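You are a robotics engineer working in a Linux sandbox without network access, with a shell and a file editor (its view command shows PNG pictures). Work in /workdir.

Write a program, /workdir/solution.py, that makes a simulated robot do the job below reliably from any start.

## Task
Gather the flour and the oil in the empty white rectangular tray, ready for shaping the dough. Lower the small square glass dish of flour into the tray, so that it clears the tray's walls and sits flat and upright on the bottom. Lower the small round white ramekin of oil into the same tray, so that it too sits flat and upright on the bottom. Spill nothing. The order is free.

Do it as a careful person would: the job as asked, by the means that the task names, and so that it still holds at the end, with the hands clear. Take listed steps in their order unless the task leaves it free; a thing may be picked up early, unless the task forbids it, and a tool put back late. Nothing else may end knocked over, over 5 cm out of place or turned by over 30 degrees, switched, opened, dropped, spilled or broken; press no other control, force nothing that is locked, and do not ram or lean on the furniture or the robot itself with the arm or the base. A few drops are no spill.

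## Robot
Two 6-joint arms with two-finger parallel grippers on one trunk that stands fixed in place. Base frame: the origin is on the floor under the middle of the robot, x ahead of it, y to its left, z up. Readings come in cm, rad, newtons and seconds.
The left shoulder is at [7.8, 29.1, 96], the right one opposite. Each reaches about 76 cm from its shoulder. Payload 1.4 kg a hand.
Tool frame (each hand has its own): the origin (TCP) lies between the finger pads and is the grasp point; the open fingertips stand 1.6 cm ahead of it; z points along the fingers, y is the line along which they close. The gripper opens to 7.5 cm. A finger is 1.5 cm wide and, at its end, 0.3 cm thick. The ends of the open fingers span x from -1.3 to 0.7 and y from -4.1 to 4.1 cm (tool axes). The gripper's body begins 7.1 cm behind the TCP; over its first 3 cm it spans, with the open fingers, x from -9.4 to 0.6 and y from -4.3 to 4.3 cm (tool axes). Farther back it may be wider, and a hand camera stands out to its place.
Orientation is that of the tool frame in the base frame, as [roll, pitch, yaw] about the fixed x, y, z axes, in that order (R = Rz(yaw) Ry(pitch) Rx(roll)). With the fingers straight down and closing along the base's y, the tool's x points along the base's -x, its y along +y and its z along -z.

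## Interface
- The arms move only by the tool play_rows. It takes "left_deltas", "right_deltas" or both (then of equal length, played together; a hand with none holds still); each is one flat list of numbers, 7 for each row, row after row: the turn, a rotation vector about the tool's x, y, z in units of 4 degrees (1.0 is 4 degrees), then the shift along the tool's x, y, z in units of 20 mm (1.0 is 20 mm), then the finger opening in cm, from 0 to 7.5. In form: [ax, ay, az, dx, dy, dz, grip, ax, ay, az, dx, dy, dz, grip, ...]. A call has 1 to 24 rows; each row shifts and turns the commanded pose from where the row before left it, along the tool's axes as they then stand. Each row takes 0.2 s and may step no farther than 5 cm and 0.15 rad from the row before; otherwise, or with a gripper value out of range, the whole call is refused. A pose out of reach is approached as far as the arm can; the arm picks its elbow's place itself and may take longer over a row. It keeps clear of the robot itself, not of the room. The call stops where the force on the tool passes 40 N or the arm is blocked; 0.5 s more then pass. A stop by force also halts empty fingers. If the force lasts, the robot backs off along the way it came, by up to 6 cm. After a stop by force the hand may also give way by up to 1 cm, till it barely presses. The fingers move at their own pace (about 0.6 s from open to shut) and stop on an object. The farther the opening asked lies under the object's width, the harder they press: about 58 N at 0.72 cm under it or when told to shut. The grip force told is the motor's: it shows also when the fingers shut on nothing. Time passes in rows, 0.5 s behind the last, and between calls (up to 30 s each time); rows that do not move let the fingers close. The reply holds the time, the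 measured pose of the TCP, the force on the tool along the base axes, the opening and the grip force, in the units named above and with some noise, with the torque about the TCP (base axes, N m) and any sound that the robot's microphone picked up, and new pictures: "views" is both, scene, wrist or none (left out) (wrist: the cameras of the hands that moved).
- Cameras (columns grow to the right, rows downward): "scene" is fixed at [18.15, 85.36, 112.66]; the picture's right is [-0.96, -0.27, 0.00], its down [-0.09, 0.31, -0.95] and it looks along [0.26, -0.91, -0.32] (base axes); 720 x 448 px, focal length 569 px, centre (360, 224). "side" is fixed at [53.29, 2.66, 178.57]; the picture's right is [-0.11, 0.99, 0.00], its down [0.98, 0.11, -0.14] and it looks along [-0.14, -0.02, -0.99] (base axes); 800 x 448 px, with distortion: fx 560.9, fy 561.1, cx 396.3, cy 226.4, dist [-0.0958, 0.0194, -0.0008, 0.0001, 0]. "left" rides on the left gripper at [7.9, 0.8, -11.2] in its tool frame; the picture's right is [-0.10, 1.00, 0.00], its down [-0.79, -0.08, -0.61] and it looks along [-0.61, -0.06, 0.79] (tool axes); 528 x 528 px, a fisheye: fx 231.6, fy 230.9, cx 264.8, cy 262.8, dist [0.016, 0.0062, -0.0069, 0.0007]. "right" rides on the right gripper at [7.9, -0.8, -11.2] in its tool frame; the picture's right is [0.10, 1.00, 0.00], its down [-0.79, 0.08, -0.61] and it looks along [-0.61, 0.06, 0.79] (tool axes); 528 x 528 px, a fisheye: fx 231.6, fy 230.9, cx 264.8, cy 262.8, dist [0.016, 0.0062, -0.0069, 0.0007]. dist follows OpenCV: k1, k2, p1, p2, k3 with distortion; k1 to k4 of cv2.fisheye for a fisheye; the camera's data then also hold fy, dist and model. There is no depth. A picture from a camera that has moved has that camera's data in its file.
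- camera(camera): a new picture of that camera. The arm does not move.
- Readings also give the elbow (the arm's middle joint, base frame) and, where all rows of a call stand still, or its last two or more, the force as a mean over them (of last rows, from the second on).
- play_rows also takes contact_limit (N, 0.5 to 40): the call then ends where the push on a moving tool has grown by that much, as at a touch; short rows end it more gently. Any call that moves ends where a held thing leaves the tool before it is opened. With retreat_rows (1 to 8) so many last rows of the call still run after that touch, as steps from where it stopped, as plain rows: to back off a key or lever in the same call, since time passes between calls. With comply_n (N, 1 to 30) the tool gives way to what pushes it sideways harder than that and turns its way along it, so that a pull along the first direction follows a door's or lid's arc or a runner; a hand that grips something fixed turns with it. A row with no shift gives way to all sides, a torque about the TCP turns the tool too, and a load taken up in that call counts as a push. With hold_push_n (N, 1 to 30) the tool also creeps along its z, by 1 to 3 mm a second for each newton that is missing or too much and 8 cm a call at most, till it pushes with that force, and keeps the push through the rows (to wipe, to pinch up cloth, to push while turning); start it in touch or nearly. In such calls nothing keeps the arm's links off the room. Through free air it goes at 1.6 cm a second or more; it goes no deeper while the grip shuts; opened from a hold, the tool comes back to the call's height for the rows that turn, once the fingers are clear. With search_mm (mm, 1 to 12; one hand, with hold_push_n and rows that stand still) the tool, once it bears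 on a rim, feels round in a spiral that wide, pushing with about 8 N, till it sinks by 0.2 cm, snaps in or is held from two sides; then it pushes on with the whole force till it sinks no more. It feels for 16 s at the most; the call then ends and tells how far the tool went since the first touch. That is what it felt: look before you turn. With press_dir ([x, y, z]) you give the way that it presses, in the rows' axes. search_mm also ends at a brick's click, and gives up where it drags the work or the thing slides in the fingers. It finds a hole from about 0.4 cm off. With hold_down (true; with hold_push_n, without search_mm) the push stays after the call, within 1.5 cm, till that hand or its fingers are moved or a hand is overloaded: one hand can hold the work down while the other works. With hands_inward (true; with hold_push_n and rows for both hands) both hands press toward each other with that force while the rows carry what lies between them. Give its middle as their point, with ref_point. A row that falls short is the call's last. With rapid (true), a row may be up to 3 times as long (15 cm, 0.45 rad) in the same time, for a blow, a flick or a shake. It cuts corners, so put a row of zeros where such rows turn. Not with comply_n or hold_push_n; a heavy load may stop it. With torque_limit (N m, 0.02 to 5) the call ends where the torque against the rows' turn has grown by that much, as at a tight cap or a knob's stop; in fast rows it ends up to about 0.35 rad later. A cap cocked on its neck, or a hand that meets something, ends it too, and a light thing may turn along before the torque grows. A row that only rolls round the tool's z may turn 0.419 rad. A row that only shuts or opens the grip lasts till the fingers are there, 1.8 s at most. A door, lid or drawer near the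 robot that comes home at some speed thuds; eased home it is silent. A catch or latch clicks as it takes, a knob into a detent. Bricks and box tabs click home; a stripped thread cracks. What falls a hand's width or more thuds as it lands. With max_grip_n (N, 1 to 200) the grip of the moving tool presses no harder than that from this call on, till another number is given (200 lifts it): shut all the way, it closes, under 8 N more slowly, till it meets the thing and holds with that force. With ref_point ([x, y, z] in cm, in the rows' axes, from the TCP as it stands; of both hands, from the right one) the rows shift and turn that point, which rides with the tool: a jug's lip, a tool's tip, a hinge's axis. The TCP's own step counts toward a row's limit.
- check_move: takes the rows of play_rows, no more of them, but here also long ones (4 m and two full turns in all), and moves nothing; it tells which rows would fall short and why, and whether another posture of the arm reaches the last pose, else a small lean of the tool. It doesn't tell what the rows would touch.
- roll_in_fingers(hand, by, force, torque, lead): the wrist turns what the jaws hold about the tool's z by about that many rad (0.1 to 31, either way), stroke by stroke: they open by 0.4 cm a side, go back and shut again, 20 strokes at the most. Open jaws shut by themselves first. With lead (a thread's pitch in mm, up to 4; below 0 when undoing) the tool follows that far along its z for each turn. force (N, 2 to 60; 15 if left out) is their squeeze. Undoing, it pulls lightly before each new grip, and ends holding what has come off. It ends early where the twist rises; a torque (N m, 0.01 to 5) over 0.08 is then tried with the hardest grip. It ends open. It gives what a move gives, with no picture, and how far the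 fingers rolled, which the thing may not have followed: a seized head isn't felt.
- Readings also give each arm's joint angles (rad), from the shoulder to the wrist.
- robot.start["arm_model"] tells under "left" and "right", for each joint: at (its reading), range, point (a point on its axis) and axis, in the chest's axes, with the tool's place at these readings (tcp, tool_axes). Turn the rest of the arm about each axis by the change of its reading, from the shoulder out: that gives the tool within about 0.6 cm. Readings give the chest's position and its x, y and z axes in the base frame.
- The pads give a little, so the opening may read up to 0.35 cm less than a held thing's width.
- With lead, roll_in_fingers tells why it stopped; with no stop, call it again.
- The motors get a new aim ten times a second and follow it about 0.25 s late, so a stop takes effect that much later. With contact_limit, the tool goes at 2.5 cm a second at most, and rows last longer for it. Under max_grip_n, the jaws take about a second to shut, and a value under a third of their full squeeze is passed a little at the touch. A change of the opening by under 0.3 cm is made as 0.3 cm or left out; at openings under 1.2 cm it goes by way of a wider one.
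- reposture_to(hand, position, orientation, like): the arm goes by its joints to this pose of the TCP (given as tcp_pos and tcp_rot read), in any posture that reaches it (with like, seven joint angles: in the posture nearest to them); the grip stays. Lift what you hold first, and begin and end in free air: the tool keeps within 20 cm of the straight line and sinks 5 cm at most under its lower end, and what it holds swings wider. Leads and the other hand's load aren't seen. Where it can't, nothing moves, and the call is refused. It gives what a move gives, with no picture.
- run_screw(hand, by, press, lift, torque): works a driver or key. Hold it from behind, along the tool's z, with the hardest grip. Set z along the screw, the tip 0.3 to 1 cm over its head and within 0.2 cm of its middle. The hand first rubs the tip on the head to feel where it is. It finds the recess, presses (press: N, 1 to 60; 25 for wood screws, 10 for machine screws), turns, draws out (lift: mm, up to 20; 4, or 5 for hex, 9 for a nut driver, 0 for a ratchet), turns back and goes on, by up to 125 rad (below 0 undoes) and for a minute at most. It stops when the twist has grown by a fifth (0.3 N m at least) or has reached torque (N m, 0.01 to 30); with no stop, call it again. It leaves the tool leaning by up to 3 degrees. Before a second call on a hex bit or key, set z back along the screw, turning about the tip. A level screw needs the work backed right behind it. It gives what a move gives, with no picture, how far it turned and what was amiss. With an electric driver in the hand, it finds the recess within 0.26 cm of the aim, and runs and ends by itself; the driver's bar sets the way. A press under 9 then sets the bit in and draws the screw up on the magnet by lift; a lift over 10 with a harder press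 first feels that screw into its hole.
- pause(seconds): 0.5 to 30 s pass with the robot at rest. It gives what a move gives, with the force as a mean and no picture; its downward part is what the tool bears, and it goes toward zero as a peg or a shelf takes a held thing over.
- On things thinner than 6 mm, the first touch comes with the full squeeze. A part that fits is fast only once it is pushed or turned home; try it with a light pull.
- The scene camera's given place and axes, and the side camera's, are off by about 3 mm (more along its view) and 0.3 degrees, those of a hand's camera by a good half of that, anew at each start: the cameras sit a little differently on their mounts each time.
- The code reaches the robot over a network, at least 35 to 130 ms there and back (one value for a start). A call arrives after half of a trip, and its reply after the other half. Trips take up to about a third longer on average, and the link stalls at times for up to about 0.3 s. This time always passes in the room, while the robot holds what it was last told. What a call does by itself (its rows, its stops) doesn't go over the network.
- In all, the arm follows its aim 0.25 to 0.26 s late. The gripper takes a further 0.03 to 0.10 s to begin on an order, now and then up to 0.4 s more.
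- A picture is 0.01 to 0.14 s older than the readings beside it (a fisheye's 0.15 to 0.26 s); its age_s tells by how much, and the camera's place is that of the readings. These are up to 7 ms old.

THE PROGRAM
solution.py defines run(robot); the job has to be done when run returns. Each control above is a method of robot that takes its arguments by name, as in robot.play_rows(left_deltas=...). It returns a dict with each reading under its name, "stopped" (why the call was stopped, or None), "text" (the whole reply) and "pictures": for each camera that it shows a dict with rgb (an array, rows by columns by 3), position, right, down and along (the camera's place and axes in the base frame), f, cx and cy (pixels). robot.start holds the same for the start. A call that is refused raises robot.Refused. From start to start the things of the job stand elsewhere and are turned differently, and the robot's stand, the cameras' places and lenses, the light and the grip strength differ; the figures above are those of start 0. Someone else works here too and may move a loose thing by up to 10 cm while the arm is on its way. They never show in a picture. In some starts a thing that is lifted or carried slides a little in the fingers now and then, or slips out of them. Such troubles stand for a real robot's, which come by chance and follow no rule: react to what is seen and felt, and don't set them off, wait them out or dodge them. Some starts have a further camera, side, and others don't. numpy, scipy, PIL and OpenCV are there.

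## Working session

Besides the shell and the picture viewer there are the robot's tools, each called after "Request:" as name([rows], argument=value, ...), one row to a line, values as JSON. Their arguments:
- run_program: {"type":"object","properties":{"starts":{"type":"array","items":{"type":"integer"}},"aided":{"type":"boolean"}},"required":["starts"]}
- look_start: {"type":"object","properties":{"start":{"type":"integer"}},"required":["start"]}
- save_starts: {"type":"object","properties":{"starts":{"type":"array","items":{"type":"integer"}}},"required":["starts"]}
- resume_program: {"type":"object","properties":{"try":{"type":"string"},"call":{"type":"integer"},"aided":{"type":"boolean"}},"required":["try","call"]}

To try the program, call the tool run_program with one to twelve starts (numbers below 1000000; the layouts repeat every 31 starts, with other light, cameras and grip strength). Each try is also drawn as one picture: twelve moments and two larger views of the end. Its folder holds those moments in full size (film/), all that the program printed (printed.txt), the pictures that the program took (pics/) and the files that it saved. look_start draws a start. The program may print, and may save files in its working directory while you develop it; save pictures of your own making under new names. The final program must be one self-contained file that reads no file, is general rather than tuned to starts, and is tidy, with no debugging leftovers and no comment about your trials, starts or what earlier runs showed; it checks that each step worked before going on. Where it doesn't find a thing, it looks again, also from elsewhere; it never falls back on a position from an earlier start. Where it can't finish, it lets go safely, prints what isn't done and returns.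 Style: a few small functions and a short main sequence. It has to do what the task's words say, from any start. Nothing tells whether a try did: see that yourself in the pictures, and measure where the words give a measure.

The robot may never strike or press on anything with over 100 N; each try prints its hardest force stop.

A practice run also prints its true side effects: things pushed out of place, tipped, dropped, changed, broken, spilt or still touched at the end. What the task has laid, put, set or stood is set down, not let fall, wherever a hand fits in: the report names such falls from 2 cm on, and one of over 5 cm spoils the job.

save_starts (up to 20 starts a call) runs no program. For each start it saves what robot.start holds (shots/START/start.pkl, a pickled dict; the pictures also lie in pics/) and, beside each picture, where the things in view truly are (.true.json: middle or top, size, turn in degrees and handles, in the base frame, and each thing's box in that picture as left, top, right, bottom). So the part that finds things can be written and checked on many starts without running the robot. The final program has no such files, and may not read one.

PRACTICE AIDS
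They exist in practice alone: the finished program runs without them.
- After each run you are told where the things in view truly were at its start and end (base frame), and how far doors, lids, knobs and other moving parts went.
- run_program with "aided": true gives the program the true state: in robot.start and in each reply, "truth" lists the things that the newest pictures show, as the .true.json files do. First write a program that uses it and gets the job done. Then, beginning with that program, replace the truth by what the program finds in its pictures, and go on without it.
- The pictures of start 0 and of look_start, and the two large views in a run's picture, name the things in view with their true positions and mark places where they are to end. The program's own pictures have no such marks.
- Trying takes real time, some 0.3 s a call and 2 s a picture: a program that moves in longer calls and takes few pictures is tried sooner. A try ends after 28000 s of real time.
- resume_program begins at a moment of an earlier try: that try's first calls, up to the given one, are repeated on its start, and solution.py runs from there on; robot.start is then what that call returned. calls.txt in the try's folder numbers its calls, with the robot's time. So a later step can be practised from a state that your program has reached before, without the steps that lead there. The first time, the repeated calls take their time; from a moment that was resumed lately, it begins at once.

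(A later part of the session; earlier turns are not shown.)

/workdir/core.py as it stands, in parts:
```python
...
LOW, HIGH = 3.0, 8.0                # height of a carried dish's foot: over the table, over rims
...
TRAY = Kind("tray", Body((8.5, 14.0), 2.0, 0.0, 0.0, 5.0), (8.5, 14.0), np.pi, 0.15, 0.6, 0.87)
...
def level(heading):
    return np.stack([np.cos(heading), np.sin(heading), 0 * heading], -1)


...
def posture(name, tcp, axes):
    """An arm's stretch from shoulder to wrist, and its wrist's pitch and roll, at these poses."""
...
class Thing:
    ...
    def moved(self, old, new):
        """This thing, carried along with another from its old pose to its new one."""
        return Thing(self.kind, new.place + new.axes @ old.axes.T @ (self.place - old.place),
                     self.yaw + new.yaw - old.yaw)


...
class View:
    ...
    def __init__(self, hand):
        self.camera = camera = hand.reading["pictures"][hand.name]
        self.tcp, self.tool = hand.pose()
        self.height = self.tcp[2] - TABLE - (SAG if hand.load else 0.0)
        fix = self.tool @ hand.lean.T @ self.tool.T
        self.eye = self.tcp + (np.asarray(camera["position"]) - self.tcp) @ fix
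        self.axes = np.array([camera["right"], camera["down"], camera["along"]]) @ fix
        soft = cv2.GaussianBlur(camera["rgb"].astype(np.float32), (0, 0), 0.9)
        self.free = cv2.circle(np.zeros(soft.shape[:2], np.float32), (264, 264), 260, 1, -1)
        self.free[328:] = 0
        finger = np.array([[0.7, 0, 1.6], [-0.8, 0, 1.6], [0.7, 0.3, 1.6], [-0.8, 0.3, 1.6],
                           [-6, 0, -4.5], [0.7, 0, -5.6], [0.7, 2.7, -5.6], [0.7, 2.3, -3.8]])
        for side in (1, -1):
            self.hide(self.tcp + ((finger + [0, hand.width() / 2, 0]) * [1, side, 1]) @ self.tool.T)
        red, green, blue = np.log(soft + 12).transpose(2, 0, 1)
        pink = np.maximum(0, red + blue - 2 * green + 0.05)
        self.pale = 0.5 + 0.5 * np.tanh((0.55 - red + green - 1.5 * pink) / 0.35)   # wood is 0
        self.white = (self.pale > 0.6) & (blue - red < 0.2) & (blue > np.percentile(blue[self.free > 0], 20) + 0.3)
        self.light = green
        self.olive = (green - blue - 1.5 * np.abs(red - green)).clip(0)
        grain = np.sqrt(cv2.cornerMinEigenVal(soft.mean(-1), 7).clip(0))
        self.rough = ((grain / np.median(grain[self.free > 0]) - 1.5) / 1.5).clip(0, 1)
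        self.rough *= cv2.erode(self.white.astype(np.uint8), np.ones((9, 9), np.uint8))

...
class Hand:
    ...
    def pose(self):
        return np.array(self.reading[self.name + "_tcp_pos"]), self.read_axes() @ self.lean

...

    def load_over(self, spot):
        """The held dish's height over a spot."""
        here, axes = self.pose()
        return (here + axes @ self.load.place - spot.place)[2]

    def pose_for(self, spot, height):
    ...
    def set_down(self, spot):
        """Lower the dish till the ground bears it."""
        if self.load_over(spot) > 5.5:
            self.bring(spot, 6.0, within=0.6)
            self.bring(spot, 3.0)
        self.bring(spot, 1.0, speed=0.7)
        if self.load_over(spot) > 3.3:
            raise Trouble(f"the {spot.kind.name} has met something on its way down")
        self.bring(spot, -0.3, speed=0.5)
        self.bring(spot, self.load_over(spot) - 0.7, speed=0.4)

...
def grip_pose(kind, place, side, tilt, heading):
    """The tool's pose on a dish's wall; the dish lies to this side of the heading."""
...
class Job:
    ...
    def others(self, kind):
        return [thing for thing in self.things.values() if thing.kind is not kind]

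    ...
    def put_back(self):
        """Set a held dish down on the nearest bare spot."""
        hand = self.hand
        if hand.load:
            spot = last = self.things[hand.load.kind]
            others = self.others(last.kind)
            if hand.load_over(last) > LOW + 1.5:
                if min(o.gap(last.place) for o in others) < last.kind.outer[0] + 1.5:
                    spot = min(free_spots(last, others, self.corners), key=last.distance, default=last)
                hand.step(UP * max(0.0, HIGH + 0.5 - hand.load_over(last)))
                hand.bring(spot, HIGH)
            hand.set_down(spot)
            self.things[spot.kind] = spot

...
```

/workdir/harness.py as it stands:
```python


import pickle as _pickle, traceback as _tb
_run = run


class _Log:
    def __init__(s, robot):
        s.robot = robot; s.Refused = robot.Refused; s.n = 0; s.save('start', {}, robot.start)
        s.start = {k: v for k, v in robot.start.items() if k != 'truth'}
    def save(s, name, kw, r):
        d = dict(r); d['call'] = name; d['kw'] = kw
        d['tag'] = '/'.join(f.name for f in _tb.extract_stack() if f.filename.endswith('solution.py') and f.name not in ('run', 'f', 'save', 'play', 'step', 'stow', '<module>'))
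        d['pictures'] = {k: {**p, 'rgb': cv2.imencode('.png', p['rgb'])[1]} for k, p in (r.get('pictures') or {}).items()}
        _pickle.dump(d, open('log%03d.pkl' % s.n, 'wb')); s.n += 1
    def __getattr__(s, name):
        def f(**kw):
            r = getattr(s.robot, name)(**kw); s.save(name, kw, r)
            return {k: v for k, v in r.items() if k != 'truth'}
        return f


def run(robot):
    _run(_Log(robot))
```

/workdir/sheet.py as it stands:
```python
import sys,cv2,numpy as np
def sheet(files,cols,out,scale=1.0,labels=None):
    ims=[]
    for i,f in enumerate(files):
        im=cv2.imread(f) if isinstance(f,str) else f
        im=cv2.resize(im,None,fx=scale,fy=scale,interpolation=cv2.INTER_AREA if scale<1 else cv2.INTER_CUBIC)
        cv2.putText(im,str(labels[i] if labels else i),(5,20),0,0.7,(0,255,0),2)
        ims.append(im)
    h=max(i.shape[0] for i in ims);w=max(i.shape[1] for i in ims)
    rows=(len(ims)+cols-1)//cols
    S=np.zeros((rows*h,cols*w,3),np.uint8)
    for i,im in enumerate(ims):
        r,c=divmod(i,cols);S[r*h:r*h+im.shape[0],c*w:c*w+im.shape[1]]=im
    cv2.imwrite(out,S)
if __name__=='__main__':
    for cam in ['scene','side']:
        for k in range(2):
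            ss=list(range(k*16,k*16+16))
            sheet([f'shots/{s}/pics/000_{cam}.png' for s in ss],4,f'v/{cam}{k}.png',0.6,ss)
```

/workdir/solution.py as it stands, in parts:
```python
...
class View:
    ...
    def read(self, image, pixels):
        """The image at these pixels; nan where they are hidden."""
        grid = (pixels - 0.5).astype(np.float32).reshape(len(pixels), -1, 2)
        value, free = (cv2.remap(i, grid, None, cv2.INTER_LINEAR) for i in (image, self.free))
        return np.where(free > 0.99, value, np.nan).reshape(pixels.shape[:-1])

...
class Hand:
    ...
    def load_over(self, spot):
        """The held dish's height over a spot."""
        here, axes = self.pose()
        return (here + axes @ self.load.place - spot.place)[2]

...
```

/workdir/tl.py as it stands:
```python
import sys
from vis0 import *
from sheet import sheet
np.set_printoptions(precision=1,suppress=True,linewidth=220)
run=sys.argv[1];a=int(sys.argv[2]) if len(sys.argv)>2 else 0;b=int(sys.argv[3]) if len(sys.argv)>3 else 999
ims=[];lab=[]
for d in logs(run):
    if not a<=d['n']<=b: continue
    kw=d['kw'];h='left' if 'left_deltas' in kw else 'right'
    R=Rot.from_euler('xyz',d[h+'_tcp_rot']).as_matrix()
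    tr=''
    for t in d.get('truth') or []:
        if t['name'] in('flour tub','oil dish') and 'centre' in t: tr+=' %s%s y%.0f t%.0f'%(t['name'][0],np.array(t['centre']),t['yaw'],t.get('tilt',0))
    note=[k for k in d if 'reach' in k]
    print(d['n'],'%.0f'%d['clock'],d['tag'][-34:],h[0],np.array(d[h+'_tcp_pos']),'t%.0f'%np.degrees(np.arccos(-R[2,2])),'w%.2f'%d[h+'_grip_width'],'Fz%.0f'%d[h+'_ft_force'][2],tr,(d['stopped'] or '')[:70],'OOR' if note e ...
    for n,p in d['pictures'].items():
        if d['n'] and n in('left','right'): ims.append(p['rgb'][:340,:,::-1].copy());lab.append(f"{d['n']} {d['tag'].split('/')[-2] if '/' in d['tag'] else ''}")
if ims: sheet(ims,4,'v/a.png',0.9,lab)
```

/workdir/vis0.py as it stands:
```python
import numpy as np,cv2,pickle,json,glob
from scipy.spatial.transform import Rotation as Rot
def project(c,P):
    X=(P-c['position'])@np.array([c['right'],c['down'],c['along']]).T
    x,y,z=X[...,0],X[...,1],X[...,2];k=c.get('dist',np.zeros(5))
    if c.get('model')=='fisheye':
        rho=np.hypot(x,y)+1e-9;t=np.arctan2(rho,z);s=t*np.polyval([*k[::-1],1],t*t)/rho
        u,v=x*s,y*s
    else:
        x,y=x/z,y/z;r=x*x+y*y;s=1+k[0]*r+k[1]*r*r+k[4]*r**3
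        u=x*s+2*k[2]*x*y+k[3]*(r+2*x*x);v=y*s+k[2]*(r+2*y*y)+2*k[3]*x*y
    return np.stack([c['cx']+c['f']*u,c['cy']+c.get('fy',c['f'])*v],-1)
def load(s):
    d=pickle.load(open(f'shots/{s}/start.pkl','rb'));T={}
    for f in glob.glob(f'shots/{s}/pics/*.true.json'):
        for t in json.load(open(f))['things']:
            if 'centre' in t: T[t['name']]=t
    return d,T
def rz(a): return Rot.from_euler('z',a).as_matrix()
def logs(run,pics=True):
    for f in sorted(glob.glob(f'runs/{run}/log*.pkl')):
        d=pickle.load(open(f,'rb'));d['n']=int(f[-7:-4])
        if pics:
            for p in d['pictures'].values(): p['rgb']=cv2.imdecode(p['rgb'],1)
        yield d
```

Request:
run_program(starts=[203,204], aided=true)

```text
start 203: the program ran to its end; ended at 173 s after 100 calls; force stops 0; side effects: none; picture: runs/016_start203/film.png
truly, at the start (base frame, cm): flour tub middle [54.7, -8.9, 78.6], turned -116.0 degrees; dough tray top [37.3, 18.2, 76.4], turned -177.0 degrees; oil dish middle [71.0, -2.0, 78.3], turned -161.0 degrees; dough tray middle [37.3, 18.2, 78.5], turned -177.0 degrees; mozzarella piece middle [65.5, 23.9, 79.4], turned -35.0 degrees; mozzarella piece middle [64.6, 27.2, 79.0], turned -55.0 degrees; mozzarella piece middle [67.4, 22.3, 79.5], turned -42.0 degrees; flowered plate middle [54.4, 42.7, 76.9], turned -45.0 degrees; mozzarella piece middle [66.8, 25.5, 79.1], turned -47.0 degrees; mozzarella piece middle [67.7, 23.8, 77.8], turned -43.0 degrees; mozzarella piece middle [67.0, 26.7, 77.8], turned -59.0 degrees; mozzarella crumb middle [64.6, 32.9, 77.3], turned -30.0 degrees; mozzarella piece middle [69.6, 25.3, 80.1], turned -11.0 degrees; square bowl middle [68.5, 28.3, 80.4], turned -45.0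 degrees; mozzarella piece middle [69.4, 22.1, 78.4], turned -53.0 degrees; mozzarella piece middle [71.1, 22.8, 80.5], turned -44.0 degrees
truly, at the end (base frame, cm): flour tub middle [37.6, 12.7, 79.0], turned -86.0 degrees; dough tray top [37.3, 18.2, 76.4], turned -177.0 degrees; oil dish middle [37.8, 25.1, 78.7], turned -147.0 degrees; pastry brush middle [20.5, 60.1, 76.6], turned -40.0 degrees; wooden spoon middle [28.3, 63.6, 76.8], turned -49.0 degrees; flour spoon middle [32.9, 69.6, 76.9], turned -42.0 degrees; flowered plate middle [54.4, 42.7, 76.9], turned -45.0 degrees; dough tray middle [37.3, 18.2, 78.5], turned -177.0 degrees; pepper mill middle [44.5, 71.4, 85.0], turned -45.0 degrees; bottle cap middle [68.1, 56.8, 106.1], turned 59.0 degrees; salt shaker middle [41.0, 77.8, 80.4], turned -45.0 degrees

start 204: the program ran to its end; ended at 180 s after 98 calls; force stops 0; side effects: none; picture: runs/016_start204/film.png
truly, at the start (base frame, cm): flour tub middle [54.8, -15.3, 78.6], turned -146.0 degrees; dough tray top [44.9, 6.7, 76.4], turned 135.0 degrees; oil dish middle [73.1, -11.6, 78.3], turned 62.0 degrees; dough tray middle [44.9, 6.7, 78.5], turned 135.0 degrees; flowered plate middle [54.4, 35.6, 76.9], turned -45.0 degrees
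truly, at the end (base frame, cm): flour tub middle [40.8, 2.7, 79.0], turned -134.0 degrees; dough tray top [44.9, 6.7, 76.4], turned 135.0 degrees; oil dish middle [48.6, 10.6, 78.7], turned 56.0 degrees; pastry brush middle [20.5, 53.0, 76.6], turned -40.0 degrees; wooden spoon middle [28.3, 56.6, 76.8], turned -49.0 degrees; flour spoon middle [32.9, 62.6, 76.9], turned -42.0 degrees; pepper mill middle [44.5, 64.3, 85.0], turned -45.0 degrees; flowered plate middle [54.4, 35.6, 76.9], turned -45.0 degrees; salt shaker middle [41.0, 70.7, 80.4], turned -45.0 degrees; bottle cap middle [68.1, 49.7, 106.1], turned 59.0 degrees; olive oil bottle middle [68.1, 49.7, 91.3], turned 59.0 degrees
```

```bash
cd /workdir && export OMP_NUM_THREADS=1 OPENBLAS_NUM_THREADS=1; python tl.py 016_start203 56 64 | cut -c1-150; cat > t21.py <<'E'
"""believed height after each set_down step"""
import sys,types
from vis0 import *
class End(BaseException):pass
out=[]
for run in sorted(sum([glob.glob('runs/'+p) for p in sys.argv[1:]],[])):
    run=run[5:];src=open(f'runs/{run}/solution.py').read().split('import pickle as _pickle')[0]
    M=types.ModuleType('m');sys.modules['m']=M;exec(compile(src,'sol','exec'),M.__dict__);L=list(logs(run))
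    class Robot:
        Refused=type('Refused',(Exception,),{})
        def __init__(s): s.start=L[0];s.n=0
        def __getattr__(s,name):
            def f(**kw):
                s.n+=1
                if s.n>=len(L): raise End
                return L[s.n]
            return f
    rb=Robot();sd=M.Hand.set_down;br=M.Hand.bring;cur=[]
    def bring(h,spot,height,*a,**k):
        br(h,spot,height,*a,**k);cur.append(round(float(h.load_over(spot)),1))
    def set_down(h,spot):
        cur.clear();cur.append(round(float(h.load_over(spot)),1));sd(h,spot);out.append((cur[-3],run,rb.n,list(cur)))
    M.Hand.bring=bring;M.Hand.set_down=set_down;M.print=lambda *a:None
    try: M.run(rb)
    except End: pass
out.sort(reverse=True);print(len(out),*out[:6],sep='\n');print(np.percentile([o[0] for o in out],[0,50,90]),'final',np.percentile([o[3][-1] for o in out],[0,50,90,100]))
E
(python t21.py '016*' '011*' '012_start2[0-4]' > o1.txt & python t21.py '014_start3*' '014_start10[35]' > o2.txt; wait); cat o1.txt o2.txt
```

```text
56 98 t/shift/carry_low/glide/bring/move r [61.8  4.5 84.8] t58 w0.62 Fz-4  f[37.6 12.7 79. ] y-86 t0 o[65.   1.3 81.7] y-171 t3   
57 99 pt/shift/carry_low/check_load/look r [61.8  4.5 84.8] t58 w0.62 Fz-3  f[37.6 12.7 79. ] y-86 t0 o[65.   1.3 81.7] y-171 t3   
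58 101 t/shift/carry_low/glide/bring/move r [55.5  8.4 84.8] t58 w0.62 Fz-4  f[37.6 12.7 79. ] y-86 t0 o[58.8  5.1 81.8] y-171 t3   
59 103 attempt/shift/set_down/bring/move r [55.6  8.9 84.1] t60 w0.62 Fz0  f[37.6 12.7 79. ] y-86 t0 o[59.   5.6 81.1] y-171 t4   
60 105 attempt/shift/set_down/bring/move r [55.4  8.7 81.4] t59 w0.62 Fz2  f[37.6 12.7 79. ] y-86 t0 o[58.7  5.4 78.5] y-171 t3   
61 106 attempt/shift/set_down/bring/move r [55.7  8.9 81.4] t59 w0.60 Fz3  f[37.6 12.7 79. ] y-86 t0 o[59.   5.7 78.5] y-171 t3   
62 108 attempt/shift/let_go/grip r [55.8  9.1 81.5] t60 w2.40 Fz2  f[37.6 12.7 79. ] y-86 t0 o[59.1  5.8 78.3] y-171 t0   
63 110 attempt/shift/let_go/move r [56.   9.1 83.6] t59 w2.40 Fz-2  f[37.6 12.7 79. ] y-86 t0 o[59.1  5.8 78.3] y-171 t0   
64 112 attempt/shift/let_go/move r [54.2  7.8 93.2] t60 w2.40 Fz-2  f[37.6 12.7 79. ] y-86 t0 o[59.1  5.8 78.3] y-171 t0   
35
(3.1, '016_start203', 61, [3.9, 3.1, 0.4, 0.4])
(3.1, '011_start15', 61, [3.7, 3.1, 0.6, 0.5])
(3.0, '011_start18', 60, [3.5, 3.0, 0.2, 0.1])
(3.0, '011_start17', 60, [3.7, 3.0, 0.6, 0.6])
(2.8, '011_start14', 60, [3.8, 2.8, 0.9, 0.8])
(2.8, '011_start12', 59, [3.6, 2.8, 0.2, 0.2])
[0.7  1.2  2.92] final [-0.4   0.3   0.76  1.2 ]
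26
(3.2, '014_start105', 56, [0.8, 3.2, 0.2, 0.2])
(3.1, '014_start36', 63, [3.4, 3.1, 0.3, 0.4])
(2.7, '014_start105', 89, [3.5, 2.7, 0.7, 0.7])
(2.5, '014_start103', 85, [3.8, 2.5, 0.9, 0.8])
(2.4, '014_start38', 138, [4.2, 2.4, 1.1, 1.1])
(2.2, '014_start33', 101, [3.7, 2.2, 0.7, 0.7])
[0.8 1.3 2.6] final [-0.4   0.25  0.9   1.3 ]
```

```bash
cd /workdir && python - <<'E'
s=open('core.py').read()
def rep(a,b):
    global s
    assert s.count(a)==1,(s.count(a),a)
    s=s.replace(a,b)
rep('''    def load_over(self, spot):
        """The held dish's height over a spot."""
        here, axes = self.pose()
        return (here + axes @ self.load.place - spot.place)[2]
''','''    def load_from(self, spot):
        """The way from a spot to the held dish's foot."""
        here, axes = self.pose()
        return here + axes @ self.load.place - spot.place

    def load_over(self, spot):
        return self.load_from(spot)[2]
''')
rep('''        if self.load_over(spot) > 5.5:
            self.bring(spot, 6.0, within=0.6)
            self.bring(spot, 3.0)
        self.bring(spot, 1.0, speed=0.7)
        if self.load_over(spot) > 3.3:
''','''        over_rims = self.load_over(spot) > 5.5
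        if over_rims:
            self.bring(spot, 6.0, within=0.6)
            self.bring(spot, 3.0)
        self.bring(spot, 1.0, speed=0.7)
        if over_rims and self.load_over(spot) > 3.3:
''')
rep("if hand.load_over(last) > LOW + 1.5:","if np.linalg.norm(hand.load_from(last)) > 5.5:")
open('core.py','w').write(s)
E
cat > harness2.py <<'E'

_rng = None; _mode = None; _done = set()
def _shift(lo, hi):
    return _rng.uniform(lo, hi) * level(np.array(_rng.uniform(0, 6.28)))
def _once(key):
    new = key not in _done; _done.add(key); return new
_ap, _tk, _cl, _sh = Job.approach, Job.take, Job.carry_low, Job.shift
def _approach(job, kind):
    if _mode == 0 and _once(kind.name):
        d = _shift(8, 10); job.things[kind] = replace(job.things[kind], place=job.things[kind].place + d, yaw=job.things[kind].yaw + _rng.normal() * .2); print('A', kind.name, d.round(1))
    return _ap(job, kind)
def _take(job, kind, plan):
    if _mode == 1 and _once(kind.name):
        while True:
            d = _shift(2, 9); t = replace(job.things[kind], place=job.things[kind].place + d)
            if posture(plan.hand.name, *grip_pose(kind, t.place, plan.side, plan.tilt, plan.heading))[0] < 51.5: break
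        job.things[kind] = t; print('B', kind.name, d.round(1))
    return _tk(job, kind, plan)
def _carry_low(job, goal, margin):
    if _mode == 2 and margin > 3 and _once(goal.kind.name):
        d = _shift(5, 10); old = job.things[TRAY]; new = replace(old, place=old.place + d)
        for t in filter(old.holds, job.others(TRAY)): job.things[t.kind] = t.moved(old, new)
        job.things[TRAY] = new; goal.place = goal.place + d; print('D', goal.kind.name, d.round(1))
    return _cl(job, goal, margin)
Job.approach, Job.take, Job.carry_low = _approach, _take, _carry_low
_run2 = run
def run(robot):
    global _rng, _mode
    _rng = np.random.default_rng(int(robot.start['pictures']['left']['rgb'].sum())); _mode = MODES[_rng.integers(len(MODES))]; _done.clear()
    _run2(robot)
E
(cat core.py harness.py; echo "MODES=[0,1,2,2]"; cat harness2.py) > solution.py; python -c "import solution"
```

```text
(no output)
```

Request:
run_program(starts=[3,5,8,19,21,23,25,26,28,6], aided=true)

```text
start 3: the program ran to its end; ended at 175 s after 98 calls; force stops 0; side effects: none; picture: runs/017_start3/film.png
truly, at the start (base frame, cm): flour tub middle [48.5, 3.3, 78.6], turned -28.0 degrees; dough tray top [33.4, 21.8, 76.4], turned 37.0 degrees; oil dish middle [63.8, -17.7, 78.3], turned 56.0 degrees; dough tray middle [33.4, 21.8, 78.5], turned 37.0 degrees; mozzarella piece middle [58.4, 23.9, 79.4], turned -35.0 degrees; mozzarella piece middle [60.3, 22.3, 79.5], turned -42.0 degrees; mozzarella piece middle [57.5, 27.2, 79.0], turned -55.0 degrees; mozzarella piece middle [59.8, 25.5, 79.1], turned -47.0 degrees; mozzarella piece middle [60.6, 23.8, 77.8], turned -43.0 degrees; mozzarella piece middle [62.4, 22.1, 78.4], turned -53.0 degrees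; mozzarella piece middle [62.5, 25.3, 80.1], turned -11.0 degrees; mozzarella piece middle [59.9, 26.7, 77.8], turned -59.0 degrees
truly, at the end (base frame, cm): flour tub middle [37.4, 17.3, 79.0], turned -54.0 degrees; dough tray top [33.4, 21.9, 76.4], turned 37.0 degrees; oil dish middle [30.0, 27.6, 78.7], turned 103.0 degrees; wooden spoon middle [21.2, 63.6, 76.8], turned -49.0 degrees; flowered plate middle [47.3, 42.7, 76.9], turned -45.0 degrees; bottle cap middle [61.0, 56.8, 106.1], turned 59.0 degrees; pastry brush middle [13.4, 60.1, 76.6], turned -40.0 degrees; pepper mill middle [37.5, 71.4, 85.0], turned -45.0 degrees; dough tray middle [33.4, 21.9, 78.5], turned 37.0 degrees; flour spoon middle [25.8, 69.6, 76.9], turned -42.0 degrees; olive oil bottle middle [61.0, 56.8, 91.3], turned 59.0 degrees; basil sprig middle [57.0, 39.6, 78.6], turned -52.0 degrees; cheese crumb middle [56.9, 52.8, 76.2], turned -45.0 degrees; mozzarella crumb middle [57.5, 32.9, 77.3], turned -30.0 degrees; mozzarella piece middle [57.5, 27.2, 79.0], turned -55.0 degrees
D flour dish [-0.5  6.2  0. ]
D ramekin [-5.   7.9  0. ]
Setback: the ramekin has left the fingers.

start 5: the program ran to its end; ended at 266 s after 146 calls; force stops 0; side effects: none; picture: runs/017_start5/film.png
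truly, at the start (base frame, cm): flour tub middle [56.3, 11.7, 78.6], turned 166.0 degrees; dough tray top [33.4, 23.8, 76.4], turned -57.0 degrees; oil dish middle [67.7, -3.8, 78.3], turned -159.0 degrees; dough tray middle [33.4, 23.8, 78.5], turned -57.0 degrees; mozzarella piece middle [61.9, 27.4, 79.4], turned -35.0 degrees; flowered plate middle [50.8, 46.2, 76.9], turned -45.0 degrees; mozzarella piece middle [61.1, 30.8, 79.0], turned -55.0 degrees; mozzarella piece middle [63.8, 25.8, 79.5], turned -42.0 degrees; mozzarella piece middle [63.3, 29.1, 79.1], turned -47.0 degrees; mozzarella piece middle [63.5, 30.3, 77.8], turned -59.0 degrees; square bowl middle [65.0, 31.8, 80.4], turned -45.0 degrees; mozzarella piece middle [66.0, 28.9, 80.1], turned -11.0 degrees; mozzarella piece middle [65.9, 25.6, 78.4], turned -53.0 degrees; mozzarella piece middle [67.5, 26.3, 80.5], turned -44.0 degrees; mozzarella piece middle [66.8, 31.5, 77.4], turned -45.0 degrees; basil sprig middle [60.5, 43.1, 78.6], turned -52.0 degrees
truly, at the end (base frame, cm): flour tub middle [38.0, 27.1, 79.0], turned -147.0 degrees; dough tray top [33.4, 23.8, 76.4], turned -57.0 degrees; oil dish middle [29.0, 20.1, 78.7], turned -176.0 degrees; dough tray middle [33.4, 23.8, 78.5], turned -57.0 degrees; pastry brush middle [16.9, 63.6, 76.6], turned -40.0 degrees; wooden spoon middle [24.7, 67.2, 76.8], turned -49.0 degrees; flowered plate middle [50.8, 46.2, 76.9], turned -45.0 degrees; bottle cap middle [64.6, 60.3, 106.1], turned 59.0 degrees; flour spoon middle [29.3, 73.2, 76.9], turned -42.0 degrees; pepper mill middle [41.0, 75.0, 85.0], turned -45.0 degrees; olive oil bottle middle [64.6, 60.3, 91.3], turned 59.0 degrees; basil sprig middle [60.5, 43.1, 78.6], turned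 -52.0 degrees; mozzarella piece middle [61.1, 30.8, 79.0], turned -55.0 degrees
D flour dish [ 6.3 -7.8  0. ]
Setback: the flour dish has slid in the fingers.
Setback: the flour dish has left the fingers.
D ramekin [-8.8  0.7  0. ]

start 8: the program ran to its end; ended at 173 s after 92 calls; force stops 0; side effects: none; picture: runs/017_start8/film.png
truly, at the start (base frame, cm): flour tub middle [48.9, -7.1, 78.6], turned 159.0 degrees; dough tray top [36.7, 15.9, 76.4], turned -155.0 degrees; oil dish middle [66.5, -18.4, 78.3], turned -149.0 degrees; dough tray middle [36.7, 15.9, 78.5], turned -155.0 degrees; mozzarella piece middle [65.5, 16.8, 79.4], turned -35.0 degrees; mozzarella piece middle [64.6, 20.2, 79.0], turned -55.0 degrees; flowered plate middle [54.3, 35.6, 76.9], turned -45.0 degrees; mozzarella piece middle [67.4, 15.2, 79.5], turned -42.0 degrees; mozzarella piece middle [66.8, 18.5, 79.1], turned -47.0 degrees; mozzarella piece middle [67.7, 16.7, 77.8], turned -43.0 degrees; mozzarella crumb middle [64.6, 25.8, 77.3], turned -30.0 degrees; mozzarella piece middle [67.0, 19.7, 77.8], turned -59.0 degrees; mozzarella crumb middle [66.5, 22.3, 76.9], turned -43.0 degrees; mozzarella piece middle [69.6, 18.2, 80.1], turned -11.0 degrees; square bowl middle [68.5, 21.2, 80.4], turned -45.0 degrees; mozzarella piece middle [69.4, 15.0, 78.4], turned -53.0 degrees
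truly, at the end (base frame, cm): flour tub middle [36.0, 21.7, 79.0], turned -154.0 degrees; dough tray top [36.7, 16.0, 76.4], turned -154.0 degrees; oil dish middle [39.8, 10.4, 78.7], turned -128.0 degrees; pastry brush middle [20.5, 53.0, 76.6], turned -40.0 degrees; wooden spoon middle [28.3, 56.6, 76.8], turned -49.0 degrees; flour spoon middle [32.9, 62.6, 76.9], turned -42.0 degrees; pepper mill middle [44.5, 64.4, 85.0], turned -45.0 degrees; flowered plate middle [54.3, 35.6, 76.9], turned -45.0 degrees; bottle cap middle [68.1, 49.7, 106.1], turned 59.0 degrees; dough tray middle [36.7, 16.0, 78.5], turned -154.0 degrees; olive oil bottle middle [68.1, 49.7, 91.3], turned 59.0 degrees
B flour dish [-4.3  1.   0. ]
Setback: the flour dish has been moved.
B ramekin [-1.7 -2.1  0. ]

start 19: the program ran to its end; ended at 271 s after 153 calls; force stops 0; side effects: none; picture: runs/017_start19/film.png
truly, at the start (base frame, cm): flour tub middle [57.1, -6.9, 78.6], turned -19.0 degrees; dough tray top [30.9, 20.0, 76.4], turned -95.0 degrees; oil dish middle [65.4, -21.0, 78.3], turned -64.0 degrees; dough tray middle [30.9, 20.0, 78.5], turned -95.0 degrees; mozzarella piece middle [62.0, 20.3, 79.4], turned -35.0 degrees; mozzarella piece middle [63.8, 18.7, 79.5], turned -42.0 degrees; mozzarella piece middle [61.1, 23.7, 79.0], turned -55.0 degrees; mozzarella piece middle [63.3, 22.0, 79.1], turned -47.0 degrees; mozzarella piece middle [64.2, 20.3, 77.8], turned -43.0 degrees; mozzarella piece middle [63.5, 23.2, 77.8], turned -59.0 degrees; mozzarella piece middle [66.0, 21.8, 80.1], turned -11.0 degrees; mozzarella piece middle [65.9, 18.5, 78.4], turned -53.0 degrees; mozzarella piece middle [67.5, 19.2, 80.5], turned -44.0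 degrees; square bowl middle [65.0, 24.7, 80.4], turned -45.0 degrees; mozzarella crumb middle [61.0, 29.3, 77.3], turned -30.0 degrees; flowered plate middle [50.8, 39.2, 76.9], turned -45.0 degrees
truly, at the end (base frame, cm): flour tub middle [35.9, 23.6, 79.0], turned 4.0 degrees; dough tray top [30.7, 22.9, 76.4], turned -85.0 degrees; oil dish middle [23.6, 22.2, 78.7], turned -8.0 degrees; wooden spoon middle [24.7, 60.1, 76.8], turned -49.0 degrees; pastry brush middle [17.0, 56.6, 76.6], turned -40.0 degrees; pepper mill middle [41.0, 67.9, 85.0], turned -45.0 degrees; flour spoon middle [29.3, 66.1, 76.9], turned -42.0 degrees; dough tray middle [30.7, 22.9, 78.5], turned -85.0 degrees; flowered plate middle [50.8, 39.2, 76.9], turned -45.0 degrees; bottle cap middle [64.6, 53.2, 106.1], turned 59.0 degrees; salt shaker middle [37.5, 74.2, 80.4], turned -45.0 degrees; olive oil bottle middle [64.6, 53.2, 91.3], turned 59.0 degrees; basil sprig middle [60.5, 36.0, 78.6], turned -52.0 degrees
D flour dish [-6.4  4.8  0. ]
Setback: the tray is no longer in sight.
D ramekin [-3.8 -5.5  0. ]
Setback: the tray is no longer in sight.

start 21: the program ran to its end; ended at 140 s after 81 calls; force stops 0; side effects: none; picture: runs/017_start21/film.png
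truly, at the start (base frame, cm): flour tub middle [59.7, 7.8, 78.6], turned 12.0 degrees; dough tray top [32.4, 15.7, 76.4], turned 44.0 degrees; oil dish middle [63.7, -11.0, 78.3], turned 84.0 degrees; dough tray middle [32.4, 15.7, 78.5], turned 44.0 degrees; mozzarella piece middle [62.0, 27.4, 79.4], turned -35.0 degrees; mozzarella piece middle [61.1, 30.7, 79.0], turned -55.0 degrees; mozzarella piece middle [63.8, 25.8, 79.5], turned -42.0 degrees; mozzarella piece middle [63.3, 29.1, 79.1], turned -47.0 degrees; mozzarella piece middle [63.5, 30.3, 77.8], turned -59.0 degrees; mozzarella piece middle [66.0, 28.8, 80.1], turned -11.0 degrees; mozzarella piece middle [65.9, 25.6, 78.4], turned -53.0 degrees; square bowl middle [65.0, 31.8, 80.4], turned -45.0 degrees; mozzarella piece middle [67.5, 26.3, 80.5], turned -44.0 degrees; flowered plate middle [50.8, 46.2, 76.9], turned -45.0 degrees; mozzarella piece middle [66.5, 29.4, 78.6], turned -39.0 degrees; mozzarella piece middle [68.2, 27.3, 78.5], turned -50.0 degrees
truly, at the end (base frame, cm): flour tub middle [35.6, 12.0, 79.0], turned -46.0 degrees; dough tray top [32.4, 15.7, 76.4], turned 44.0 degrees; oil dish middle [27.1, 21.7, 78.7], turned 109.0 degrees; pastry brush middle [17.0, 63.6, 76.6], turned -40.0 degrees; wooden spoon middle [24.7, 67.2, 76.8], turned -49.0 degrees; flowered plate middle [50.8, 46.2, 76.9], turned -45.0 degrees; bottle cap middle [64.6, 60.3, 106.1], turned 59.0 degrees; dough tray middle [32.4, 15.7, 78.5], turned 44.0 degrees; flour spoon middle [29.3, 73.2, 76.9], turned -42.0 degrees; pepper mill middle [41.0, 75.0, 85.0], turned -45.0 degrees; olive oil bottle middle [64.6, 60.3, 91.3], turned 59.0 degrees; basil sprig middle [60.5, 43.1, 78.6], turned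 -52.0 degrees; mozzarella piece middle [61.1, 30.7, 79.0], turned -55.0 degrees
D flour dish [0.9 5.3 0. ]
D ramekin [-5.3 -0.3  0. ]

start 23: the program ran to its end; ended at 181 s after 108 calls; force stops 0; side effects: none; picture: runs/017_start23/film.png
truly, at the start (base frame, cm): flour tub middle [49.4, 0.6, 78.6], turned 47.0 degrees; dough tray top [35.1, 22.5, 76.4], turned -51.0 degrees; oil dish middle [58.3, 10.7, 78.3], turned -78.0 degrees; dough tray middle [35.1, 22.5, 78.5], turned -51.0 degrees; mozzarella piece middle [62.0, 27.4, 79.4], turned -35.0 degrees; flowered plate middle [50.8, 46.2, 76.9], turned -45.0 degrees; mozzarella piece middle [61.1, 30.7, 79.0], turned -55.0 degrees; mozzarella piece middle [63.8, 25.8, 79.5], turned -42.0 degrees; mozzarella piece middle [63.3, 29.1, 79.1], turned -47.0 degrees; mozzarella piece middle [63.5, 30.3, 77.8], turned -59.0 degrees; mozzarella piece middle [64.2, 27.3, 77.8], turned -43.0 degrees; square bowl middle [65.0, 31.8, 80.4], turned -45.0 degrees; mozzarella piece middle [66.0, 28.8, 80.1], turned -11.0 degrees; mozzarella piece middle [65.9, 25.6, 78.4], turned -53.0 degrees; mozzarella piece middle [67.5, 26.3, 80.5], turned -44.0 degrees; mozzarella piece middle [66.5, 29.4, 78.6], turned -39.0 degrees
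truly, at the end (base frame, cm): flour tub middle [41.4, 25.3, 79.0], turned 41.0 degrees; dough tray top [35.1, 22.5, 76.4], turned -51.0 degrees; oil dish middle [31.5, 19.0, 78.7], turned -96.0 degrees; pastry brush middle [17.0, 63.6, 76.6], turned -40.0 degrees; wooden spoon middle [24.7, 67.2, 76.8], turned -49.0 degrees; flowered plate middle [50.8, 46.2, 76.9], turned -45.0 degrees; dough tray middle [35.1, 22.5, 78.5], turned -51.0 degrees; bottle cap middle [64.6, 60.3, 106.1], turned 59.0 degrees; flour spoon middle [29.3, 73.2, 76.9], turned -42.0 degrees; pepper mill middle [41.0, 75.0, 85.0], turned -45.0 degrees; olive oil bottle middle [64.6, 60.3, 91.3], turned 59.0 degrees; basil sprig middle [60.5, 43.1, 78.6], turned -52.0 degrees; mozzarella piece middle [61.1, 30.7, 79.0], turned -55.0 degrees
A flour dish [ 3.7 -7.2  0. ]
Setback: the flour dish has left the fingers.
A ramekin [-7.6 -3.9  0. ]
Setback: the ramekin has left the fingers.

start 25: the program ran to its end; ended at 137 s after 79 calls; force stops 0; side effects: none; picture: runs/017_start25/film.png
truly, at the start (base frame, cm): flour tub middle [55.3, -2.2, 78.6], turned 89.0 degrees; dough tray top [38.3, 18.7, 76.4], turned -176.0 degrees; oil dish middle [61.7, -16.2, 78.3], turned 39.0 degrees; dough tray middle [38.3, 18.7, 78.5], turned -176.0 degrees; mozzarella piece middle [65.5, 23.9, 79.4], turned -35.0 degrees; mozzarella piece middle [67.4, 22.3, 79.5], turned -42.0 degrees; mozzarella piece middle [64.6, 27.2, 79.0], turned -55.0 degrees; mozzarella piece middle [66.8, 25.6, 79.1], turned -47.0 degrees; mozzarella piece middle [67.0, 26.7, 77.8], turned -59.0 degrees; mozzarella piece middle [69.4, 22.1, 78.4], turned -53.0 degrees; mozzarella piece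 middle [69.6, 25.3, 80.1], turned -11.0 degrees; flowered plate middle [54.3, 42.7, 76.9], turned -45.0 degrees; mozzarella piece middle [71.1, 22.8, 80.5], turned -44.0 degrees; square bowl middle [68.5, 28.3, 80.4], turned -45.0 degrees
truly, at the end (base frame, cm): flour tub middle [38.9, 24.5, 79.0], turned 95.0 degrees; dough tray top [38.3, 18.8, 76.4], turned -176.0 degrees; oil dish middle [39.3, 12.5, 78.7], turned 52.0 degrees; pastry brush middle [20.5, 60.1, 76.6], turned -40.0 degrees; wooden spoon middle [28.3, 63.7, 76.8], turned -49.0 degrees; flour spoon middle [32.9, 69.7, 76.9], turned -42.0 degrees; flowered plate middle [54.3, 42.7, 76.9], turned -45.0 degrees; pepper mill middle [44.5, 71.4, 85.0], turned -45.0 degrees; dough tray middle [38.3, 18.8, 78.5], turned -176.0 degrees; bottle cap middle [68.1, 56.8, 106.1], turned 59.0 degrees; salt shaker middle [41.0, 77.8, 80.4], turned -45.0 degrees
D flour dish [8.3 0.2 0. ]
D ramekin [-6.1  7.3  0. ]

start 26: the program ran to its end; ended at 194 s after 109 calls; force stops 0; side effects: none; picture: runs/017_start26/film.png
truly, at the start (base frame, cm): flour tub middle [55.8, 8.3, 78.6], turned -121.0 degrees; dough tray top [34.7, 21.0, 76.4], turned -68.0 degrees; oil dish middle [65.4, -7.8, 78.3], turned -118.0 degrees; dough tray middle [34.7, 21.0, 78.5], turned -68.0 degrees; mozzarella piece middle [61.1, 30.7, 79.0], turned -55.0 degrees; mozzarella piece middle [63.5, 30.3, 77.8], turned -59.0 degrees; mozzarella piece middle [66.0, 28.8, 80.1], turned -11.0 degrees; flowered plate middle [50.8, 46.2, 76.9], turned -45.0 degrees; square bowl middle [65.0, 31.8, 80.4], turned -45.0 degrees; mozzarella piece middle [65.9, 25.6, 78.4], turned -53.0 degrees; mozzarella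 piece middle [67.5, 26.3, 80.5], turned -44.0 degrees; mozzarella piece middle [66.8, 31.5, 77.4], turned -45.0 degrees; mozzarella piece middle [69.7, 27.6, 79.8], turned -46.0 degrees; mozzarella piece middle [69.3, 31.1, 79.5], turned -61.0 degrees; mozzarella piece middle [68.0, 33.7, 78.7], turned -129.0 degrees; mozzarella piece middle [69.4, 29.5, 78.0], turned -42.0 degrees
truly, at the end (base frame, cm): flour tub middle [39.6, 24.3, 79.0], turned -64.0 degrees; dough tray top [34.2, 21.9, 76.4], turned -65.0 degrees; oil dish middle [28.0, 18.7, 78.7], turned -71.0 degrees; dough tray middle [34.2, 21.9, 78.5], turned -65.0 degrees; pastry brush middle [17.0, 63.6, 76.6], turned -40.0 degrees; flowered plate middle [50.8, 46.2, 76.9], turned -45.0 degrees; wooden spoon middle [24.7, 67.2, 76.8], turned -49.0 degrees; bottle cap middle [64.6, 60.3, 106.1], turned 59.0 degrees; flour spoon middle [29.3, 73.2, 76.9], turned -42.0 degrees; pepper mill middle [41.0, 75.0, 85.0], turned -45.0 degrees; olive oil bottle middle [64.6, 60.3, 91.3], turned 59.0 degrees; basil sprig middle [60.5, 43.1, 78.6], turned -52.0 degrees; mozzarella piece middle [61.1, 30.7, 79.0], turned -55.0 degrees
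D flour dish [-0.2  9.8  0. ]
D ramekin [ 4.6 -5.8  0. ]
Setback: the tray is no longer in sight.

start 28: the program ran to its end; ended at 148 s after 85 calls; force stops 0; side effects: none; picture: runs/017_start28/film.png
truly, at the start (base frame, cm): flour tub middle [54.4, -7.1, 78.6], turned -122.0 degrees; dough tray top [34.4, 14.2, 76.4], turned -63.0 degrees; oil dish middle [63.8, -23.2, 78.3], turned 133.0 degrees; dough tray middle [34.4, 14.2, 78.5], turned -63.0 degrees; mozzarella piece middle [65.5, 16.8, 79.4], turned -35.0 degrees; flowered plate middle [54.4, 35.6, 76.9], turned -45.0 degrees; mozzarella piece middle [64.6, 20.1, 79.0], turned -55.0 degrees; mozzarella piece middle [67.4, 15.2, 79.5], turned -42.0 degrees; mozzarella piece middle [66.8, 18.5, 79.1], turned -47.0 degrees; mozzarella piece middle [67.0, 19.6, 77.8], turned -59.0 degrees; square bowl middle [68.5, 21.2, 80.4], turned -45.0 degrees; mozzarella piece middle [69.6, 18.2, 80.1], turned -11.0 degrees; mozzarella piece middle [69.4, 15.0, 78.4], turned -53.0 degrees; mozzarella piece middle [71.1, 15.7, 80.5], turned -44.0 degrees; mozzarella piece middle [70.3, 20.9, 77.4], turned -45.0 degrees
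truly, at the end (base frame, cm): flour tub middle [29.5, 12.2, 79.0], turned -63.0 degrees; dough tray top [34.4, 14.2, 76.4], turned -63.0 degrees; oil dish middle [40.7, 17.6, 78.7], turned 177.0 degrees; pastry brush middle [20.5, 53.0, 76.6], turned -40.0 degrees; wooden spoon middle [28.3, 56.6, 76.8], turned -49.0 degrees; pepper mill middle [44.5, 64.3, 85.0], turned -45.0 degrees; flour spoon middle [32.9, 62.6, 76.9], turned -42.0 degrees; salt shaker middle [41.0, 70.7, 80.4], turned -45.0 degrees; flowered plate middle [54.4, 35.6, 76.9], turned -45.0 degrees; bottle cap middle [68.1, 49.7, 106.1], turned 59.0 degrees; dough tray middle [34.4, 14.2, 78.5], turned -63.0 degrees; olive oil bottle middle [68.1, 49.7, 91.3], turned 59.0 degrees
A flour dish [-2.7  7.7  0. ]
A ramekin [ 3.  -8.6  0. ]

start 6: the program ran to its end; ended at 211 s after 126 calls; force stops 0; side effects: none; picture: runs/017_start6/film.png
truly, at the start (base frame, cm): flour tub middle [46.5, -43.8, 78.6], turned 12.0 degrees; dough tray top [42.1, -7.4, 76.4], turned 152.0 degrees; oil dish middle [47.7, -57.9, 78.3], turned -20.0 degrees; dough tray middle [42.1, -7.4, 78.5], turned 152.0 degrees; mozzarella piece middle [63.4, -31.9, 79.5], turned -87.0 degrees; mozzarella piece middle [63.2, -29.4, 79.4], turned -80.0 degrees; mozzarella piece middle [64.7, -33.5, 78.4], turned -98.0 degrees; mozzarella piece middle [66.4, -34.2, 80.5], turned -89.0 degrees; mozzarella piece middle [64.7, -31.1, 77.8], turned -88.0 degrees; mozzarella piece middle [65.3, -29.2, 79.1], turned -92.0 degrees; mozzarella piece middle [67.1, -31.3, 80.1], turned -56.0 degrees; mozzarella piece middle [64.9, -26.4, 79.0], turned -100.0 degrees; mozzarella piece middle [67.5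, -33.9, 78.5], turned -95.0 degrees; mozzarella piece middle [68.8, -34.8, 79.8], turned -91.0 degrees; mozzarella piece middle [67.8, -31.3, 78.6], turned -84.0 degrees; mozzarella piece middle [66.3, -28.5, 77.8], turned -104.0 degrees
truly, at the end (base frame, cm): flour tub middle [44.8, -2.5, 79.0], turned 63.0 degrees; dough tray top [42.1, -7.4, 76.4], turned 152.0 degrees; oil dish middle [38.9, -13.4, 78.7], turned 30.0 degrees; mozzarella piece middle [63.4, -31.9, 79.5], turned -87.0 degrees; pastry brush middle [57.0, 28.0, 76.6], turned -85.0 degrees
B flour dish [4.4 5.3 0. ]
Setback: the flour dish has been moved.
Setback: the flour dish has slid in the fingers.
B ramekin [3.1 2.9 0. ]
Setback: the ramekin has been moved.
```

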